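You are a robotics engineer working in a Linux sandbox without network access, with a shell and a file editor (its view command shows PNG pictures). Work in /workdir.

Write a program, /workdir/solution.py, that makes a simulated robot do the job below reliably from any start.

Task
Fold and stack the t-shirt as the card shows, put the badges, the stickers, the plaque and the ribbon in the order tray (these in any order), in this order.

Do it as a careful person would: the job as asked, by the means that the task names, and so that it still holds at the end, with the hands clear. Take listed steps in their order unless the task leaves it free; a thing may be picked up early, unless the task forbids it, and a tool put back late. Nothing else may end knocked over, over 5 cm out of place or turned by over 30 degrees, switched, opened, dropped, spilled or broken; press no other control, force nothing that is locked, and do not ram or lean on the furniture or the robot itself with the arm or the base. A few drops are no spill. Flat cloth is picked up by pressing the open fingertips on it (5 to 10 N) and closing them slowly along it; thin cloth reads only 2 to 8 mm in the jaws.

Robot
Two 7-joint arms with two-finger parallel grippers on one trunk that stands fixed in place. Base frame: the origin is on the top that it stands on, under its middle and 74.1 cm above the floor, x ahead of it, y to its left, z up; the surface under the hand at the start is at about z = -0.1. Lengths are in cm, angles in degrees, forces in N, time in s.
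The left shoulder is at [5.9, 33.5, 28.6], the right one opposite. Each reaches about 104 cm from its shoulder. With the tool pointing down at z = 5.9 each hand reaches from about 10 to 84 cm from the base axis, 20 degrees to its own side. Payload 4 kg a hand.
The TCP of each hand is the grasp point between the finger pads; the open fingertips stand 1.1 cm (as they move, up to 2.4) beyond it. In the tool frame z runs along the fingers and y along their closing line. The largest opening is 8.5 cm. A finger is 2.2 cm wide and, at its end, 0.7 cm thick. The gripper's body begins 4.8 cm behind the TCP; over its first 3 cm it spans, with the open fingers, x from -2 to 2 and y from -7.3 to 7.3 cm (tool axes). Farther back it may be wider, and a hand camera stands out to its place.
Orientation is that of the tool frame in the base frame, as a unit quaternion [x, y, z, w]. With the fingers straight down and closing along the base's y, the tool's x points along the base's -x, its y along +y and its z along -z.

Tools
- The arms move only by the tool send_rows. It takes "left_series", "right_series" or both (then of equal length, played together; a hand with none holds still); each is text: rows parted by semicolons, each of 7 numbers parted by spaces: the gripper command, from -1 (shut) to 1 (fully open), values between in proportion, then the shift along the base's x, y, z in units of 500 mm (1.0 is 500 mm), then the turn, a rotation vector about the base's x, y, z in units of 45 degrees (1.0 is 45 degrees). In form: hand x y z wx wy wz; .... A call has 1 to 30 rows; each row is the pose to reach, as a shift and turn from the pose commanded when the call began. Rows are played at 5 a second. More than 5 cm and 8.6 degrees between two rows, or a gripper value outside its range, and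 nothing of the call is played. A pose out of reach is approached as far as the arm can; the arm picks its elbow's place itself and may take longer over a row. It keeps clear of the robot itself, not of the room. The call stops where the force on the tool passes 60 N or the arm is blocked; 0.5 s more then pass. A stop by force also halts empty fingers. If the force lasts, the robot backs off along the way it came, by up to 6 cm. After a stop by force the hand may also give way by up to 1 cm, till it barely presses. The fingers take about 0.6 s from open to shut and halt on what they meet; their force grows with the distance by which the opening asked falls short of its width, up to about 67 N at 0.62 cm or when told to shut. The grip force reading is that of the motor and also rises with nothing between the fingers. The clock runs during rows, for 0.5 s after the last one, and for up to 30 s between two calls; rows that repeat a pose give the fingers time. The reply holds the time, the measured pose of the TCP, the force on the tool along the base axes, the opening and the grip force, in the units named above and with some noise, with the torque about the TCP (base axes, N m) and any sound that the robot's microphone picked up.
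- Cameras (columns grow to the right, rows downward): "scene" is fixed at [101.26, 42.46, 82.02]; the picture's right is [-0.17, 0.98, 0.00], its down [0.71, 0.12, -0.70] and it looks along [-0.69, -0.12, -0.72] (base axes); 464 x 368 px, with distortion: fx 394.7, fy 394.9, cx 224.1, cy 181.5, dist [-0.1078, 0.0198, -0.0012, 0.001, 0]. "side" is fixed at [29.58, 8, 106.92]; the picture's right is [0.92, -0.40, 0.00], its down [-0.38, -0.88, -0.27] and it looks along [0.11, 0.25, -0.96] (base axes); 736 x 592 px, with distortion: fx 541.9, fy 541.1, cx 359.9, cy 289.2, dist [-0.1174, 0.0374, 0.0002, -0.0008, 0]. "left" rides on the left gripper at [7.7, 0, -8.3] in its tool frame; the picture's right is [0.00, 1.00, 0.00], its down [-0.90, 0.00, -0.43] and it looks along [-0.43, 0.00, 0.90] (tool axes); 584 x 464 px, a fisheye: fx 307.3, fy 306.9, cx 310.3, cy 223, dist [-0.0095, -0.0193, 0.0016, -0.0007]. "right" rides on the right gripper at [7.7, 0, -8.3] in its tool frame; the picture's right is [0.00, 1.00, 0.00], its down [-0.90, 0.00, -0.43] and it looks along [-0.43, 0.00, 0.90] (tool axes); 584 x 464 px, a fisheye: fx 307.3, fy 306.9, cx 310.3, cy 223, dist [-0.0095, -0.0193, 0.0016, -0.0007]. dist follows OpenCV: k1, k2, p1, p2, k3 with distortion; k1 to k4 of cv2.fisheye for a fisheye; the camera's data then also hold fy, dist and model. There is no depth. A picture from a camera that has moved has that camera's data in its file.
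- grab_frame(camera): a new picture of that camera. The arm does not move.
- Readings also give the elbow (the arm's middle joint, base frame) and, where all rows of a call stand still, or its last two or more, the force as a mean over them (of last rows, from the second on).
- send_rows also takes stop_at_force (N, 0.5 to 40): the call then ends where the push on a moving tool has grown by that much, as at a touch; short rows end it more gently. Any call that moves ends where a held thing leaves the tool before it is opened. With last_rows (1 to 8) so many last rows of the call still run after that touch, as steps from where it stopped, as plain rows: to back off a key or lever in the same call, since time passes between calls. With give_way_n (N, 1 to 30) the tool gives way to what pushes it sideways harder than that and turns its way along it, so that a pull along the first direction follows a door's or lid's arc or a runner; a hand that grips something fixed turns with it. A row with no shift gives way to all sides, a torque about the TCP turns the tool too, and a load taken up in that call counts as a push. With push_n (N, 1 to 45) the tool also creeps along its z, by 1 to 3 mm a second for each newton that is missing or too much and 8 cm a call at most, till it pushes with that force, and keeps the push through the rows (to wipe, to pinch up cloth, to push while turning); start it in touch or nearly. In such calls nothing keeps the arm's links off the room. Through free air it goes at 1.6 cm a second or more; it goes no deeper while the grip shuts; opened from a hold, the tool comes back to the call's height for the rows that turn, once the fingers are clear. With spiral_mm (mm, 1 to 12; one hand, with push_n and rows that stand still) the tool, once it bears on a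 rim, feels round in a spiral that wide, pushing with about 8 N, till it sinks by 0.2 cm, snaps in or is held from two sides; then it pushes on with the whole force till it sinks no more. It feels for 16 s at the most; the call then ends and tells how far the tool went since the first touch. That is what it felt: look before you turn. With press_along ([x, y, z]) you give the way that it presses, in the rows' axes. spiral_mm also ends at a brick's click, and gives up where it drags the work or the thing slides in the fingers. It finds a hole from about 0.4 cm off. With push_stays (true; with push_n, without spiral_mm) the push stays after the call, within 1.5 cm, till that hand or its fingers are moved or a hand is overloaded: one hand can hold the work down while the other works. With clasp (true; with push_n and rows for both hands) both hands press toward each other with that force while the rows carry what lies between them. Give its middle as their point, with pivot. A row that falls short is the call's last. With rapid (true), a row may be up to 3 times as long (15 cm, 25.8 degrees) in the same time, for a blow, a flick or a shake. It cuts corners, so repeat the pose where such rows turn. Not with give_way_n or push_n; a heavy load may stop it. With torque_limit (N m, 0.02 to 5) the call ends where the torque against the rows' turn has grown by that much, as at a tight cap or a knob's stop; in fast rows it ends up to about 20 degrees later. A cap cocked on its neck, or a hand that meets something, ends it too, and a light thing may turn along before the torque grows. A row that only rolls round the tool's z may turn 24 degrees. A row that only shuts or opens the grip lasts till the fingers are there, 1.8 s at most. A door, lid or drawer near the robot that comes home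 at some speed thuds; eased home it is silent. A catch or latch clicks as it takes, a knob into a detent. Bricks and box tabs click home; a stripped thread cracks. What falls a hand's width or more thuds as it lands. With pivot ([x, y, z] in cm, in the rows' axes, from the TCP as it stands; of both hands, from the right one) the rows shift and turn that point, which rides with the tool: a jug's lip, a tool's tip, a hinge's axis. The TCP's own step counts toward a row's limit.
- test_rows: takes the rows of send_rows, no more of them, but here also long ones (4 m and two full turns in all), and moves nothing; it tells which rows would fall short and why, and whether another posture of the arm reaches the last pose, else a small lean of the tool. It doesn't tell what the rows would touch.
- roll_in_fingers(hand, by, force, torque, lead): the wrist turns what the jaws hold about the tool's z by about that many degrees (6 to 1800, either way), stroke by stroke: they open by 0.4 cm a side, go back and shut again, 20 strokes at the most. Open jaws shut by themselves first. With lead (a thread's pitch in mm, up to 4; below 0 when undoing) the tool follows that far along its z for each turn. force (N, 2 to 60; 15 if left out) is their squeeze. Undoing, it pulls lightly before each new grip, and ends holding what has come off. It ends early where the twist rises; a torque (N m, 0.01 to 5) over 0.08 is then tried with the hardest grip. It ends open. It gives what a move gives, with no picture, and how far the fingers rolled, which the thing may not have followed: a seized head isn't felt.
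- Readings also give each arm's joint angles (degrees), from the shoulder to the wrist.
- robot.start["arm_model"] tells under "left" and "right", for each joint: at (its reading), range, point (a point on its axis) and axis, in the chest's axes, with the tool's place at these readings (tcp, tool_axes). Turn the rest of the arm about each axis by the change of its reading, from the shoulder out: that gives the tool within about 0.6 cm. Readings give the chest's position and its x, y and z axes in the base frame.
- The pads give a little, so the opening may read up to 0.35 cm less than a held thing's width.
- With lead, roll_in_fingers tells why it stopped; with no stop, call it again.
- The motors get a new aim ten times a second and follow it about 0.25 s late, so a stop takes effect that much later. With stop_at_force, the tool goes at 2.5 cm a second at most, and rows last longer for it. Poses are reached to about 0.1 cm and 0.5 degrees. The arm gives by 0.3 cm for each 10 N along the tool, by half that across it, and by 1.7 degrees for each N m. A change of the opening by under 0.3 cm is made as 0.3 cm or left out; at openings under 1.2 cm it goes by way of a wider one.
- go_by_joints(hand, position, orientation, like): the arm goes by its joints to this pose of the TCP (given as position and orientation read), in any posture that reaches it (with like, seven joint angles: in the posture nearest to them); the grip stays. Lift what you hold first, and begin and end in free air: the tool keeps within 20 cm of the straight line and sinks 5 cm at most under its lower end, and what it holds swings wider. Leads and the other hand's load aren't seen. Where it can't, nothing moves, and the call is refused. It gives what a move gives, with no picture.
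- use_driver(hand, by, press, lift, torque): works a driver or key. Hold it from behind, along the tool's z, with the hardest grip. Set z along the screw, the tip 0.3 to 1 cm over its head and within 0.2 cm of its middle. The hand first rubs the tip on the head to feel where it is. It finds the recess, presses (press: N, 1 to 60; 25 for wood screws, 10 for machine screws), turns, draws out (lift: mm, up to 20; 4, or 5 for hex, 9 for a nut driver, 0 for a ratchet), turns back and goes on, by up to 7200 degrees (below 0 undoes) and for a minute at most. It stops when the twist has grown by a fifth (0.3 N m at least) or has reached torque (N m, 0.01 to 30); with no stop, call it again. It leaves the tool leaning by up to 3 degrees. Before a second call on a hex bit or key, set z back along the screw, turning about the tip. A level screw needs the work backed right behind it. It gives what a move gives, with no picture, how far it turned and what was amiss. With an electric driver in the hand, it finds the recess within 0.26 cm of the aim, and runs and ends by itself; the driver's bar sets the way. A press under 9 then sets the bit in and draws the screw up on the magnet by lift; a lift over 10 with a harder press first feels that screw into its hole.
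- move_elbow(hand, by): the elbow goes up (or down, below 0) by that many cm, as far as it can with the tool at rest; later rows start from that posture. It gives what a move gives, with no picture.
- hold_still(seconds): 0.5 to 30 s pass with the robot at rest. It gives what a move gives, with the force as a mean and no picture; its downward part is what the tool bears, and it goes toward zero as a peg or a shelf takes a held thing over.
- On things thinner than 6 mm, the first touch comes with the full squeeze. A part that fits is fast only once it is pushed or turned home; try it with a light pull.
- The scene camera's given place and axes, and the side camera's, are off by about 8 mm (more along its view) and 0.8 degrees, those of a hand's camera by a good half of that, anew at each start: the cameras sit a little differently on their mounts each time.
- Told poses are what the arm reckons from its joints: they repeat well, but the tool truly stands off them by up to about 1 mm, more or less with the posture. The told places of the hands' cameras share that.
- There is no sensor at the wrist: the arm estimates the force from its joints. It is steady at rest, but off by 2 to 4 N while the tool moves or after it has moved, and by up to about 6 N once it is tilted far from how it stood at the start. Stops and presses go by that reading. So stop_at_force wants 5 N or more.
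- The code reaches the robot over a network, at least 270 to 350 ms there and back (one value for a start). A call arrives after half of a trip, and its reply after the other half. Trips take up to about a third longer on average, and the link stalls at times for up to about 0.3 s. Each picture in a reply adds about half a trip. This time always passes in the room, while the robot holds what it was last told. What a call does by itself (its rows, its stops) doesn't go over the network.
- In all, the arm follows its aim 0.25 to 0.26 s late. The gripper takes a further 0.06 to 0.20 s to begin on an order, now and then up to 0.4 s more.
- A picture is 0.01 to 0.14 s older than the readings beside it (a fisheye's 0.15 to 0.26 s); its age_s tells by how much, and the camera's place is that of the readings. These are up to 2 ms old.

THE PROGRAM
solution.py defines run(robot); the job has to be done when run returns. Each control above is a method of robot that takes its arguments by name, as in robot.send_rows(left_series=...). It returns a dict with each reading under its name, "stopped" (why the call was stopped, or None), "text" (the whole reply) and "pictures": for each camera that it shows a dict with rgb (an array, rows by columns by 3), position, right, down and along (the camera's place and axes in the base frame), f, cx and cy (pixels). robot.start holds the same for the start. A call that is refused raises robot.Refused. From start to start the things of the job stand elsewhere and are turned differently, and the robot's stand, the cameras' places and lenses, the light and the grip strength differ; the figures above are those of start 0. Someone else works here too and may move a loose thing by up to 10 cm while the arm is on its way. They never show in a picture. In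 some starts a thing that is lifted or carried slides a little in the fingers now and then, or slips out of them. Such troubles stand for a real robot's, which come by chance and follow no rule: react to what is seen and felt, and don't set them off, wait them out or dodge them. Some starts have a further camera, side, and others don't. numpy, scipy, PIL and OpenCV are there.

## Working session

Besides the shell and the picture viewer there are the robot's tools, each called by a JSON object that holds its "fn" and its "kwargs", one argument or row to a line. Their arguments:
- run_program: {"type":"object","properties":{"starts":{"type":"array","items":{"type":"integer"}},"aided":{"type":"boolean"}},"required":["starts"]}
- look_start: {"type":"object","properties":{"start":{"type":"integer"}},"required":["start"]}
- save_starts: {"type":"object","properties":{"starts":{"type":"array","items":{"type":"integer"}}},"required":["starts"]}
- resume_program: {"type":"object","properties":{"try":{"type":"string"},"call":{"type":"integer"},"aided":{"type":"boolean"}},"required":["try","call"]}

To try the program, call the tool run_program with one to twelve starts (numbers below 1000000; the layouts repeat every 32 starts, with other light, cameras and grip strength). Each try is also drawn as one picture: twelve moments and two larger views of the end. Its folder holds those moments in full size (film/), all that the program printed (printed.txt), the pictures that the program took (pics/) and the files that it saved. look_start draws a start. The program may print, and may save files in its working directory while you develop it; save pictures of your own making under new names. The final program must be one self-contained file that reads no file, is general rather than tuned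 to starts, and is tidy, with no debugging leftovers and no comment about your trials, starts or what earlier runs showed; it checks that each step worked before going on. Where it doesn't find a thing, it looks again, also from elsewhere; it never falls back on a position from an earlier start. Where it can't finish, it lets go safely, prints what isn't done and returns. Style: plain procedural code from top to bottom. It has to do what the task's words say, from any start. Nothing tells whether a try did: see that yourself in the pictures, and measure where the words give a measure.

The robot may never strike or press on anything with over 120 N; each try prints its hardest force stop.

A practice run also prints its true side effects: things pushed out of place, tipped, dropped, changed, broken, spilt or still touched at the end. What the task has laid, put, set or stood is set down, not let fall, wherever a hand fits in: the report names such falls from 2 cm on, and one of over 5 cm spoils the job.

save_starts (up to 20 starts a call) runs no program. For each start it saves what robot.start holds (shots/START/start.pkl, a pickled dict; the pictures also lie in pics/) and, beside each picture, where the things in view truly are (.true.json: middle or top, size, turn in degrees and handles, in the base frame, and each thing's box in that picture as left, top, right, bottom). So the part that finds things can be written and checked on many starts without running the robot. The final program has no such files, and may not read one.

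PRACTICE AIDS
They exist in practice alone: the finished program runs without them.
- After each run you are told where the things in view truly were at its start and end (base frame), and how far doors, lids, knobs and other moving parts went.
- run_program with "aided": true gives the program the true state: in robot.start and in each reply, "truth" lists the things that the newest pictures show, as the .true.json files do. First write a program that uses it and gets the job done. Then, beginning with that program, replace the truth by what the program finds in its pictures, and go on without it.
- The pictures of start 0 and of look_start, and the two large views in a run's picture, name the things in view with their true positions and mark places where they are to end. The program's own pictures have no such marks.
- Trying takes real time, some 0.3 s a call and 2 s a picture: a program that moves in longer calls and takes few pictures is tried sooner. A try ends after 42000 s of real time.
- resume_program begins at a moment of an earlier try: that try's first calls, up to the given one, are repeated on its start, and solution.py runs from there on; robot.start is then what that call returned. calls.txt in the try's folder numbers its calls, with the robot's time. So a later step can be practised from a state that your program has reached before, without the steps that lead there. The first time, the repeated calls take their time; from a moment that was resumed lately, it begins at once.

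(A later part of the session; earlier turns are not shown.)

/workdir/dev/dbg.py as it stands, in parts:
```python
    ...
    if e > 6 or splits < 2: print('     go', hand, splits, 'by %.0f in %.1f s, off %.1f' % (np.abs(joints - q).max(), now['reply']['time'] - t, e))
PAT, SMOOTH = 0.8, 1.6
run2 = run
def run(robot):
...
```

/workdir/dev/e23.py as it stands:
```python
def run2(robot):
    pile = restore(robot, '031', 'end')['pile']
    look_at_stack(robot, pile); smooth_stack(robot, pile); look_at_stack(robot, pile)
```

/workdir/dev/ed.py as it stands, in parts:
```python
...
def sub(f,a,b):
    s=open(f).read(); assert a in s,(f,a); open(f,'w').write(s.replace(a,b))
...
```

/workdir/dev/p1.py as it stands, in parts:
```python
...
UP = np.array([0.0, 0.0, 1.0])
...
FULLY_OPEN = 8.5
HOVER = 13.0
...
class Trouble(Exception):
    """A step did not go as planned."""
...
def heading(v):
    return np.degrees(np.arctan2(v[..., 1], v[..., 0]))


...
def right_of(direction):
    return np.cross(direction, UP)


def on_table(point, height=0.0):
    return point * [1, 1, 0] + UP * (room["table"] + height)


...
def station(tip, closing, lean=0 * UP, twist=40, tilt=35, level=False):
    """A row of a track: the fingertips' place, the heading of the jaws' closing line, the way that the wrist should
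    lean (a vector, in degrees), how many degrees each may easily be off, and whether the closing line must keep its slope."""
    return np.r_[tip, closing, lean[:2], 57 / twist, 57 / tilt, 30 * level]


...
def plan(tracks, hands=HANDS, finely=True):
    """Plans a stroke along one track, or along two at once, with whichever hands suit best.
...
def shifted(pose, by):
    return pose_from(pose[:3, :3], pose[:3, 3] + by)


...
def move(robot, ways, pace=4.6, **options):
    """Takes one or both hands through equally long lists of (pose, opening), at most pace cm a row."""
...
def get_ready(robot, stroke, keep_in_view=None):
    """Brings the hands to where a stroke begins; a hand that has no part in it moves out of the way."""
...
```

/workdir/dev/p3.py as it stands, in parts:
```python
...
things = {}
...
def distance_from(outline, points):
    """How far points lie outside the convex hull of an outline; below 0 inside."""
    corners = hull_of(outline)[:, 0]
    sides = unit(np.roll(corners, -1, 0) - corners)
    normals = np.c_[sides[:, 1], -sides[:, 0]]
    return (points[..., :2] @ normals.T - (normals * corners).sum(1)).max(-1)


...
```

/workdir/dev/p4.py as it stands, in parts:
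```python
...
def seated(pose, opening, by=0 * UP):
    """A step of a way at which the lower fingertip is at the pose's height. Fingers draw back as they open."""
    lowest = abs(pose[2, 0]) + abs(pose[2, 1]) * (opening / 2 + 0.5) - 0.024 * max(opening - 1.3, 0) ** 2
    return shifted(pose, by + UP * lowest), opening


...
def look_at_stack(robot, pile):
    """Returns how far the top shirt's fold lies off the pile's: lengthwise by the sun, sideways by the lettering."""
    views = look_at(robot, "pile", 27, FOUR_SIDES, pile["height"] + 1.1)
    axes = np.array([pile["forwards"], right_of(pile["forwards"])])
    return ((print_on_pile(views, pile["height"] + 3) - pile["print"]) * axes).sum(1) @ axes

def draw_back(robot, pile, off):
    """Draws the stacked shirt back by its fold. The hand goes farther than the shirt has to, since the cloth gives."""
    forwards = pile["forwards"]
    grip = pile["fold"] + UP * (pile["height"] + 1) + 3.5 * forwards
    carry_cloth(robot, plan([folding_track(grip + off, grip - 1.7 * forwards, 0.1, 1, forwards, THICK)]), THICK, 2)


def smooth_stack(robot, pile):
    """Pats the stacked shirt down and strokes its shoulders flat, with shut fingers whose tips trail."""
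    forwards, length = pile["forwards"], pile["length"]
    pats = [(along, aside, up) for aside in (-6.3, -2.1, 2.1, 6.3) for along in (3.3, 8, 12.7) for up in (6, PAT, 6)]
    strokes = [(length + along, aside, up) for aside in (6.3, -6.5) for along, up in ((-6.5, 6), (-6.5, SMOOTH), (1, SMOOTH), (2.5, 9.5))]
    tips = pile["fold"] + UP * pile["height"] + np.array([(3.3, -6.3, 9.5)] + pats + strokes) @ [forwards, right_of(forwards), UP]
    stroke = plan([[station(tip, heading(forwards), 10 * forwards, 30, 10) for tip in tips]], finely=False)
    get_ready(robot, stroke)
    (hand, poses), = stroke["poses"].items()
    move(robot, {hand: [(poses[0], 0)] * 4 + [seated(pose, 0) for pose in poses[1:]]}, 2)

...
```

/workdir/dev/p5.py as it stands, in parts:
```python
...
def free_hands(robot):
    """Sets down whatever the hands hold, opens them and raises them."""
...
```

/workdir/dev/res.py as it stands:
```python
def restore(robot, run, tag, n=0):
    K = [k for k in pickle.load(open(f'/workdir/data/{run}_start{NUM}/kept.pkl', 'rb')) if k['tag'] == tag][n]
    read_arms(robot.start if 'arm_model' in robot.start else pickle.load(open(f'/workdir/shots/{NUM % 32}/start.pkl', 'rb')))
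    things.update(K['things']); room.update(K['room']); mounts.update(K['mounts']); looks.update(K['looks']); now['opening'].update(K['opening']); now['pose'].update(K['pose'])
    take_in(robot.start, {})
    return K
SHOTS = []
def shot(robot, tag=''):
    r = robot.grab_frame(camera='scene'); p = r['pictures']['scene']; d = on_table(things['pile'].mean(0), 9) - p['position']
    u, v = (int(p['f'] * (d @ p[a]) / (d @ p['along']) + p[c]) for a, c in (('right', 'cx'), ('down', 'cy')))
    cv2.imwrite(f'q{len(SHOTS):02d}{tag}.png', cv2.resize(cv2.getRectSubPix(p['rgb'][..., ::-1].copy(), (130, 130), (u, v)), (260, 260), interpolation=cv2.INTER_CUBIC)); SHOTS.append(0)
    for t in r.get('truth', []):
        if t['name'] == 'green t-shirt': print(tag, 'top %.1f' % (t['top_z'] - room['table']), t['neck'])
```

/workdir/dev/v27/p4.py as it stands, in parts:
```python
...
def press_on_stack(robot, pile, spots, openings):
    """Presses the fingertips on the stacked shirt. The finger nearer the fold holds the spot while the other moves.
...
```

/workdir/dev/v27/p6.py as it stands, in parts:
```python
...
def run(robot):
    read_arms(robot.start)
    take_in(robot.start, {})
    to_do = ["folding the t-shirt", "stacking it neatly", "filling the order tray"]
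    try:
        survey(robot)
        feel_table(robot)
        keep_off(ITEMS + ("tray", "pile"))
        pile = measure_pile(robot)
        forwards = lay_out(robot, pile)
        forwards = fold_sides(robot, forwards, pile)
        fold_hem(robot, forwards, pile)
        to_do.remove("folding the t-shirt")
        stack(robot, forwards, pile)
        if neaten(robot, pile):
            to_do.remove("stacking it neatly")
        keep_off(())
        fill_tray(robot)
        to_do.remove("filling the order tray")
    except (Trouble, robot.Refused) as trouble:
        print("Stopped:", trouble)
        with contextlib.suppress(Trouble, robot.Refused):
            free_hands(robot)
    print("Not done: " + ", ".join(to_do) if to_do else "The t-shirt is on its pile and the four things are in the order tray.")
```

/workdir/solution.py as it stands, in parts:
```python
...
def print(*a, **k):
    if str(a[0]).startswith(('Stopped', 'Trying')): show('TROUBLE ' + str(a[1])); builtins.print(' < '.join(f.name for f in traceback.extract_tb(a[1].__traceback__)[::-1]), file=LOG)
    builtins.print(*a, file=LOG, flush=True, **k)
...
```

```bash
cd /workdir; grep -n "def press_on_stack" -A34 runs/031_start80/solution.py; cat runs/031_start80/log.txt | tail -20; cat dev/ev2.sh; cat dev/ev.py
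```

```text
1205:def press_on_stack(robot, pile, spots, height, openings):
1206-    """Presses the fingertips on the stacked shirt. The finger nearer the fold holds the spot while the other moves.
1207-    The jaws answer later than the arm, so they are given a head start."""
1208-    forwards = pile["forwards"]
1209-    spots = pile["fold"] + np.array(spots) @ [forwards, right_of(forwards)]
1210-    tips = [on_table(spots[0], HOVER + 1)] + [spot + UP * (pile["height"] + up) for spot in spots for up in (6.3, height, 6.3)]
1211-    stroke = plan([[station(tip, heading(forwards), -5 * forwards, 10, 25, True) for tip in tips + [tips[-1] + 4 * UP]]], finely=False)
1212-    get_ready(robot, stroke)
1213-    (hand, poses), = stroke["poses"].items()
1214-    way = [(poses[0], openings[0])] * 3
1215-    for above, down, after in poses[stroke["marks"][1:-1]].reshape(-1, 3, 4, 4):
1216-        steps = [(above, openings[0]), (shifted(down, 2 * UP), openings[0])] + [(down, opening) for opening in openings] + [(after, openings[-1])]
1217-        way += [seated(pose, opening, forwards * max(opening - 1, openings[0]) / 2) for pose, opening in steps]
1218-    move(robot, {hand: way + [(poses[-1], FULLY_OPEN)]}, 3)
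1219-
1220-
1221-def neaten(robot, pile):
1222-    """Draws the stacked shirt back if it overhangs, strokes its shoulders smooth and pats it down.
1223-    Returns whether it ends face up and within the pile's edges."""
1224-    off = look_at_stack(robot, pile)
1225-    for _ in range(2):
1226-        if off @ pile["forwards"] > 1.5:
1227-            draw_back(robot, pile, off)
1228-        press_on_stack(robot, pile, [(pile["length"] - 8, aside) for aside in (5.2, -5.7)], SMOOTH, np.linspace(1.3, FULLY_OPEN, 13))
1229-        press_on_stack(robot, pile, [(along, aside) for aside in (-5.5, 0, 5.5) for along in (7.7, 3.3)], 0.45, [FULLY_OPEN] * 2)
1230-        off = look_at_stack(robot, pile)
1231-        if off @ pile["forwards"] < 2:
1232-            break
1233-    return np.linalg.norm(off) < 2.5 and distance_from(pile["outline"], things["pile"]).max() < 2.5
1234-
1235-
1236-# ---------------------------------------------------------------- the order tray
1237-
1238-TIP_HEIGHT = 0.7
1239-CARRY_HEIGHT = 4.7
    truth {'centre': [23.4, -4.4, 0.6], 'corners': [[18.3, -24.1, 1.2], [36.3, -20.7, 0.8], [27.4, 19.4, 1.0], [10.6, 15.8, 0.1]], 'top_z': 4.4, 'own_corners': [[16.4, 16.4, 1.4], [21.7, 16.9, 1.6], [22.1, -15.1, 2.4], [24.8, -12.2, 1.0]], 'lies_open': 0.54, 'neck': [27.5, -24.1, -0.1]}
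stroke cost 1.2  [ 2.  8.  6.  2.  1.  1.  3.  7. 10.  5.] [ 1.  0.  0.  1.  2.  2. 17. 21. 23. 13.]
[1583s t=372.0] pinched l: [25.9 17.2  1.1] Fz-2.3 w0.32 g37.9 r: [12.4 14.3  1. ] Fz-1.3 w0.2 g37.8 
[1688s t=378.4] carried l: [ 33.5 -19.    1.3] Fz2.4 w0.32 g38.4 r: [ 19.7 -21.9   1.4] Fz3.0 w0.2 g37.6 
[1752s t=400.1] hem [22.7 19.6] l: [23.5 24.4 22.7] Fz-1.6 w8.48 g0.1 r: [ 25.3 -14.   24.8] Fz0.9 w8.53 g0.1 
    truth {'centre': [24.9, -12.5, 1.0], 'corners': [[18.0, -24.3, 1.5], [36.3, -20.5, 0.4], [32.0, -0.9, 1.4], [13.8, -5.2, 1.9]], 'top_z': 3.2, 'own_corners': [[23.4, -22.8, 0.6], [29.7, -21.5, 0.7], [22.3, -15.5, 1.5], [24.9, -12.1, 0.9]], 'lies_open': 0.29, 'neck': [27.4, -23.9, -0.1]}
stroke cost 2.0  [ 5.  8. 18.  5.  1. 17. 61. 58. 47. 46. 45. 42. 46.] [ 3.  9. 18.  7.  7.  1.  9. 10. 22. 45. 48. 45. 35.]
[1838s t=423.1] pinched l: [ 19.4 -19.7   1.3] Fz-0.9 w0.8 g34.7 r: [ 32.3 -16.9   1.2] Fz0.3 w0.71 g32.6 
[1892s t=424.7] lifted, left behind: False l: [ 18.7 -16.2  10.9] Fz-1.0 w0.8 g33.9 r: [ 31.5 -13.6  11. ] Fz-0.1 w0.71 g32.4 
[2264s t=436.4] carried l: [ 35.  -50.4   5.7] Fz0.2 w0.76 g33.1 r: [ 43.9 -60.1   5.5] Fz2.2 w0.69 g31.6 
[2354s t=459.7] end [21.4 19.2] l: [40.5  4.9 21.4] Fz-0.5 w8.48 g0.0 r: [ 35.4 -59.   26.8] Fz1.8 w8.53 g0.1 
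    truth {'centre': [34.9, -58.9, 5.1], 'corners': [[33.3, -72.1, 4.4], [48.1, -58.2, 4.8], [35.9, -44.7, 4.1], [22.1, -57.4, 3.6]], 'top_z': 8.0, 'own_corners': [[39.7, -48.7, 5.6], [42.9, -55.8, 5.8], [35.0, -55.0, 4.7], [34.9, -59.6, 5.3]], 'lies_open': 0.27, 'neck': [42.9, -52.6, 5.6]}
   off [-0.1 -0.9]
[2862s t=512.8] end [21.9 19. ] l: [40.5  4.9 21.4] Fz-0.2 w8.48 g0.0 r: [ 35.  -58.7  26.8] Fz1.3 w8.53 g0.2 
    truth {'centre': [34.8, -60.8, 5.2], 'corners': [[25.2, -56.5, 6.8], [33.2, -72.1, 4.3], [48.3, -58.3, 4.2], [36.1, -44.6, 3.8]], 'top_z': 10.6, 'own_corners': [[40.1, -48.9, 5.6], [43.5, -55.3, 5.8], [35.0, -55.0, 4.6], [35.1, -59.4, 4.2]], 'lies_open': 0.26, 'neck': [38.4, -57.4, 8.1]}
[2862s t=512.8] TROUBLE no print is to be seen on the pile l: [40.5  4.9 21.4] Fz-0.2 w8.48 g0.0 r: [ 35.  -58.7  26.8] Fz1.3 w8.53 g0.2 
[ 36.2  22.3  -4.   91.7   1.6  66.2 118.4] [-54.3  13.  -16.7  95.2   4.9  72.3 157.8] []
print_on_pile < look_at_stack < wrapped < neaten < run
Stopped: no print is to be seen on the pile
Not done: stacking it neatly, filling the order tray
export OMP_NUM_THREADS=1; I=0 python3 ev.py "$@" && cp a.png b.png && python3 ev.py "$@"; python3 -c "
import cv2,numpy as np; a,b=cv2.imread('b.png'),cv2.imread('a.png'); w=np.flatnonzero(a.max((0,2)))[-1]+1; cv2.imwrite('a.png',np.hstack([a[:,:w],b[:,:w]]) if w<900 else np.vstack([a,b]))"
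# ev.py run [starts]: close-ups + height maps of the finished stack, with the pile's outline; truth in the pile's frame
__name__='x'; exec(open('st.py').read()); import re,ast,os; I=int(os.environ.get('I',-1))
r=sys.argv[1]; SS=sys.argv[2:] or sorted((d.split('start')[-1] for d in glob.glob(f'/workdir/runs/{r}_start*')),key=int); ims=[];L=[]
for s in SS:
    try: k=[k for k in kept(r,s) if k['tag']=='end'][I]
    except Exception: continue
    f=k['way']; fold=k['at']+11*f; A=np.array([f,right_of(f),UP]); use(k)
    pile=k['pile']['outline']
    H,im=heights(k,fold+11*f,f,half=14,zs=np.arange(2,10,.2))
    im=cv2.resize(im,(420,420),interpolation=cv2.INTER_CUBIC); c=np.median(im[140:280,120:150,1]); im=np.clip((im*(130/c)-50)*1.6,0,255).astype('uint8')
    for p in ((pile-fold)@A.T)[::3]: cv2.circle(im,(int((p[1]+14)*15),int((25-p[0])*15)),0,(255,0,255),-1)
    c=H[50:240,60:220]; ims+=[im,hpic(H,4,9)]; L+=[s,'%.1f %.1f'%(np.median(c),np.percentile(c,99.5))]
    m=re.findall(r"\] end.*\n\s+truth (.*)",open(f'/workdir/runs/{r}_start{s}/log.txt').read())
    if m:
        t=ast.literal_eval(m[I]); P=load(int(s)%32)[1].get('pileT')
        fm=lambda pts:' '.join('(%.1f,%.1f)'%tuple(p[:2]) for p in (np.array(pts)-fold)@A.T)
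        print(s,'corners',fm(t['corners']),'neck',fm([t['neck']]),'hem',fm(t['own_corners'][:2]),'top %.1f'%(t['top_z']-room['table']))
cv2.imwrite('a.png',montage(ims,8,220,L))
```

```bash
cd /workdir; python3 -c "
import cv2,numpy as np
a=[cv2.imread(f'runs/031_start{s}/k0{k}_end.png') for s,k in ((80,5),(80,6))]
import glob
b=[cv2.imread(f) for f in sorted(glob.glob('runs/031_start66/k*_end.png'))[:2]]
cv2.imwrite('dev/a.png',np.vstack([np.hstack(a),np.hstack(b)]))"
```

```text
(no output)
```

View /workdir/dev/a.png

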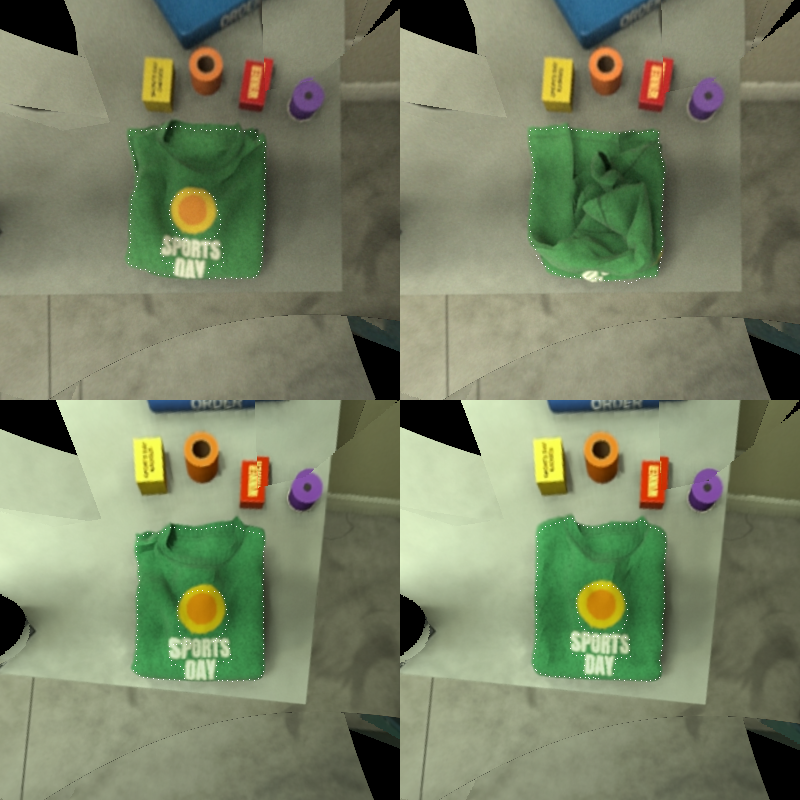

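```bash
cd /workdir/dev; mkdir -p v35; cp p?.py dbg.py v35/; python3 - <<'E'
import re
s=open('p4.py').read()
i=s.index('def smooth_stack')
s=s[:i]+'''def press_on_stack(robot, pile, spots, height, openings):
    """Presses the fingertips on the stacked shirt. The finger nearer the fold holds the spot while the other moves.
    The jaws answer later than the arm, so they are given time to settle above each spot."""
    forwards = pile["forwards"]
    spots = pile["fold"] + np.array(spots) @ [forwards, right_of(forwards)]
    tips = [on_table(spots[0], HOVER + 1)] + [spot + UP * (pile["height"] + up) for spot in spots for up in (6.3, height, 6.3)]
    stroke = plan([[station(tip, heading(forwards), -5 * forwards, 10, 25, True) for tip in tips + [tips[-1] + 4 * UP]]], finely=False)
    get_ready(robot, stroke)
    (hand, poses), = stroke["poses"].items()
    way = [(poses[0], openings[0])]
    for above, down, after in poses[stroke["marks"][1:-1]].reshape(-1, 3, 4, 4):
        steps = [(above, openings[0])] * 3 + [(shifted(down, 2 * UP), openings[0])]
        steps += [(down, opening) for opening in openings] + [(after, openings[-1])]
        way += [seated(pose, opening, forwards * max(opening - 1, openings[0]) / 2) for pose, opening in steps]
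    move(robot, {hand: way + [(poses[-1], FULLY_OPEN)]}, 3)


def smooth_stack(robot, pile):
    """Strokes the shoulders flat on both sides of the collar and then pats the chest down."""
    press_on_stack(robot, pile, [(pile["length"] - 8, aside) for aside in (5.9, -6.3)], 1.3, np.linspace(2.2, FULLY_OPEN, 12))
    press_on_stack(robot, pile, [(3.3, -5.5), (7.7, -5.5), (6, 0), (3.3, 0), (3.3, 5.5), (7.7, 5.5)], 0.45, [FULLY_OPEN] * 2)


def neaten(robot, pile):
    """Draws the stacked shirt back if it overhangs and smooths it. Returns whether it ends face up and within the pile's edges."""
    off = look_at_stack(robot, pile)
    for _ in range(2):
        if off @ pile["forwards"] > 1.5:
            draw_back(robot, pile, off)
        smooth_stack(robot, pile)
        off = look_at_stack(robot, pile)
        if off @ pile["forwards"] < 2:
            break
    return np.linalg.norm(off) < 2.5 and distance_from(pile["outline"], things["pile"]).max() < 2.5
'''
s=re.sub(r'(?<=\S)\n\ndef ', '\n\n\ndef ', s)
s=re.sub(r'(# -{20,}[^\n]*)\n\n\ndef ', r'\1\n\ndef ', s)
open('p4.py','w').write(s)
s=open('p5.py').read()
s=re.sub(r'(?<=\S)\n\ndef ', '\n\n\ndef ', s)
s=re.sub(r'(# -{20,}[^\n]*)\n\n\ndef ', r'\1\n\ndef ', s)
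open('p5.py','w').write(s)
s=open('dbg.py').read().replace('PAT, SMOOTH = 0.8, 1.6\n','')
open('dbg.py','w').write(s)
E
bash mk.sh p1.py p2.py p3.py p4.py p5.py p6.py dbg.py res.py e23.py; ls /workdir/data | grep 031
```

```text
031_start100
031_start106
031_start108
031_start115
031_start121
031_start124
031_start395
031_start66
031_start73
031_start80
031_start85
031_start92
```

{"fn": "resume_program", "kwargs": {
  "try": "031_start80",
  "call": 165,
  "aided": true
}}

```text
start 80: the program ran to its end; ended at 525 s after 23 calls; force stops 0; side effects: none; picture: runs/036_start80/film.png
truly, at the start (base frame, cm): green t-shirt middle [34.4, -19.9, 3.0], its own corners (two of the hem, then the upper outer ends) [[28.9, -25.7, -0.1], [33.6, -20.1, -0.1], [44.7, -23.6, -0.1], [25.1, -18.1, -0.1]], the middle of its top edge [42.0, -15.8, 0.3], 21% lying open; badges middle [44.7, -41.9, 1.2], turned 38.0 degrees; order tray top [63.7, -36.2, 0.2], turned -16.0 degrees; stickers middle [50.9, -46.0, 1.4], turned -49.0 degrees; plaque middle [54.7, -52.5, 0.8], turned 34.0 degrees; ribbon middle [57.9, -60.0, 1.2], turned 59.0 degrees; folded green t-shirt middle [35.6, -59.1, 2.8]; folded green t-shirt middle [35.6, -58.3, 0.8]; order tray middle [63.7, -36.2, 1.3], turned -16.0 degrees
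truly, at the end (base frame, cm): green t-shirt middle [35.0, -58.9, 4.7], its own corners (two of the hem, then the upper outer ends) [[41.1, -51.0, 4.5], [42.9, -54.5, 4.8], [35.4, -55.3, 4.7], [35.0, -59.5, 4.7]], the middle of its top edge [43.6, -52.5, 4.2], 27% lying open; badges middle [44.7, -41.9, 1.2], turned 38.0 degrees; order tray top [63.7, -36.2, 0.2], turned -16.0 degrees; stickers middle [50.9, -46.0, 1.4], turned -49.0 degrees; plaque middle [54.7, -52.5, 0.8], turned 34.0 degrees; ribbon middle [57.9, -60.0, 1.2], turned 59.0 degrees; folded green t-shirt middle [35.6, -59.1, 2.6]; folded green t-shirt middle [35.6, -58.3, 0.7]
```

```bash
cd /workdir/dev; bash ev2.sh 036 80; cat ../runs/036_start80/log.txt | grep -v truth; bash mk.sh p1.py p2.py p3.py p4.py p5.py p6.py; python3 -m pyflakes ../solution.py; wc ../solution.py
```

```text
80 corners (0.3,8.2) (19.2,9.1) (20.7,-8.9) (1.5,-9.8) neck (20.6,0.5) hem (20.2,-2.3) (19.2,1.6) top 8.0
80 corners (0.1,7.9) (19.2,9.9) (21.0,-8.9) (1.9,-10.5) neck (21.2,0.8) hem (20.4,-2.0) (19.3,1.8) top 6.8
[13s t=472.6] end [21.4 19.1] l: [40.5  4.9 21.4] Fz-1.1 w8.53 g0.0 r: [ 35.1 -58.7  26.8] Fz0.9 w8.53 g0.0 
   off [-0.1 -0.8]
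[218s t=524.3] end [22.7 19.3] l: [40.5  4.9 21.4] Fz-0.9 w8.53 g0.1 r: [ 35.4 -59.   26.8] Fz-0.2 w8.53 g0.0 
   off [ 0.5 -1. ]
 1416  9530 74627 ../solution.py
python3.13: No module named pyflakes
```

View /workdir/dev/a.png

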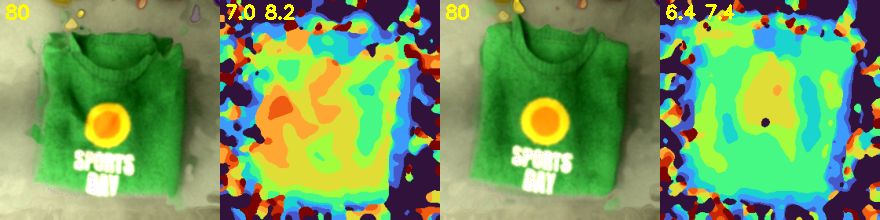

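```bash
cd /workdir/dev; python3 - <<'E'
from ed import *
sub('p4.py','''    """Draws the stacked shirt back if it overhangs and smooths it. Returns whether it ends face up and within the pile's edges."""''','''    """Draws the stacked shirt back if it overhangs and smooths it. It has to end face up and within the pile's edges."""''')
sub('p4.py','''    return np.linalg.norm(off) < 2.5 and distance_from(pile["outline"], things["pile"]).max() < 2.5
''','''    if np.linalg.norm(off) > 2.5 or distance_from(pile["outline"], things["pile"]).max() > 2.5:
        raise Trouble("the shirt does not lie square on the pile")
''')
sub('p6.py','''        if neaten(robot, pile):
            to_do.remove("stacking it neatly")
''','''        try:
            neaten(robot, pile)
            to_do.remove("stacking it neatly")
        except Trouble as trouble:
            print("The stack is left as it is:", trouble)
            free_hands(robot)
''')
E
bash mk.sh p1.py p2.py p3.py p4.py p5.py p6.py; mkdir -p v37; cp p?.py v37/
python3 - <<'E'
import ast,builtins,re
src=open('/workdir/solution.py').read(); t=ast.parse(src)
defs=[n.name for n in t.body if isinstance(n,ast.FunctionDef)]
for d in defs:
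    if len(re.findall(r'\b%s\b'%d,src))<2 and d!='run': print('unused',d)
g=set(defs)|set(dir(builtins))
for n in ast.walk(t):
    if isinstance(n,ast.Name) and isinstance(n.ctx,ast.Store): g.add(n.id)
    if isinstance(n,ast.arg): g.add(n.arg)
    if isinstance(n,ast.FunctionDef): g.add(n.name)
    if isinstance(n,ast.alias): g.add(n.asname or n.name)
    if isinstance(n,ast.ExceptHandler) and n.name: g.add(n.name)
print('undefined',{n.id for n in ast.walk(t) if isinstance(n,ast.Name) and n.id not in g})
for c in set(re.findall(r'\b[A-Z][A-Z_]{2,}\b',src)):
    if src.count(c)<2: print('once',c)
print(max(map(len,src.splitlines())))
E
cat st.py; cat h1.sh; ls ../runs/031_start66/pics | head -8; cat ../runs/031_start66/pics/$(ls ../runs/031_start66/pics | grep json | tail -1); head -20 ../runs/031_start66/calls.txt
```

```text
undefined {'Trouble'}
once CHAIN_APPROX_NONE
once INTER_LINEAR
once RETR_EXTERNAL
once MORPH_CLOSE
149
exec(open('kv.py').read())
def heights(k,mid,way,half=15,cell=.1,zs=np.arange(-.2,10,.2)):
    use(k); V=k['views']; G=[]
    for v in V:
        g=np.log(v['rgb'][...,1].astype('f')+8); G.append(cv2.GaussianBlur(g,(0,0),.8)-cv2.GaussianBlur(g,(0,0),4))
    sc=[]
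    for z in zs:
        g=grid_about(on_table(mid,z),way,half,cell); P=[pixels_of(v,g).astype('f') for v in V]
        I=[cv2.remap(a*v['clear'],p,None,1) for a,v,p in zip(G,V,P)]
        I=[i/np.sqrt(cv2.GaussianBlur(i*i,(0,0),3)+1e-5) for i in I]
        sc.append(cv2.GaussianBlur(sum(I)**2-sum(i*i for i in I),(0,0),5))
    sc=ndimage.gaussian_filter1d(np.array(sc),1,axis=0); H=cv2.medianBlur(np.float32(zs[sc.argmax(0)]),5)
    g=grid_about(on_table(mid),way,half,cell)+cv2.GaussianBlur(H,(0,0),1.5)[...,None]*UP
    W=[cv2.remap(v['clear'],pixels_of(v,g).astype('f'),None,0)[::-1,:,None].astype('f') for v in V]
    im=sum(orth(v,g)*w for v,w in zip(V,W))/np.maximum(sum(W),1)
    return H[::-1],im.astype('uint8')
def hpic(H,lo,hi):
    im=cv2.applyColorMap(np.uint8(np.clip((np.floor(H*2)/2-lo)/(hi-lo),0,1)*255),cv2.COLORMAP_TURBO)
    return im
if __name__=='__main__':
    ims=[];L=[]
    for s in (0,1,10,13,16,19):
        k=kept('016',s)[4]; use(k); H,im=heights(k,box_of(things['shirt'])[0],k['way'],zs=np.arange(-.2,6,.2))
        c=H[60:250,70:230]; ims+=[pic(k,15,2,0,n=300),hpic(H,0,5)]; L+=[s,'%.1f %.1f'%(np.median(c),np.percentile(c,99))]
    cv2.imwrite('a.png',montage(ims,6,300,L))
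export OMP_NUM_THREADS=1 OPENBLAS_NUM_THREADS=1
python3 h1.py 0 1 2 3 4 5 6 7 8 9 10 11 12 13 > /tmp/o1 2>&1 & python3 h1.py 14 15 16 18 19 20 21 23 24 25 26 27 28 29 31 > /tmp/o2 2>&1; wait; cat /tmp/o1 /tmp/o2
000_left.json
000_left.png
000_right.json
000_right.png
000_scene.json
000_scene.png
000_side.json
000_side.png
{"position": [56.87, -22.46, 34.2], "right": [0.8035, 0.5954, 0.0014], "down": [0.533, -0.7201, 0.4441], "along": [0.2655, -0.3561, -0.8959], "f": 307.3, "cx": 310.3, "cy": 223.0, "fy": 306.9, "dist": [-0.0095, -0.0193, 0.0016, -0.0007], "model": "fisheye", "age_s": 0.194}1 0.2 s grab_frame
2 0.8 s grab_frame
3 3.2 s go_by_joints
4 6.5 s go_by_joints
5 6.8 s grab_frame
6 10.2 s send_rows
7 10.7 s grab_frame
8 14.1 s send_rows
9 14.4 s grab_frame
10 17.8 s send_rows
11 18.1 s grab_frame
12 18.7 s grab_frame
13 22.1 s send_rows
14 22.5 s grab_frame
15 25.9 s send_rows
16 26.2 s grab_frame
17 29.6 s send_rows
18 30.0 s grab_frame
19 36.8 s go_by_joints
20 38.5 s send_rows
```

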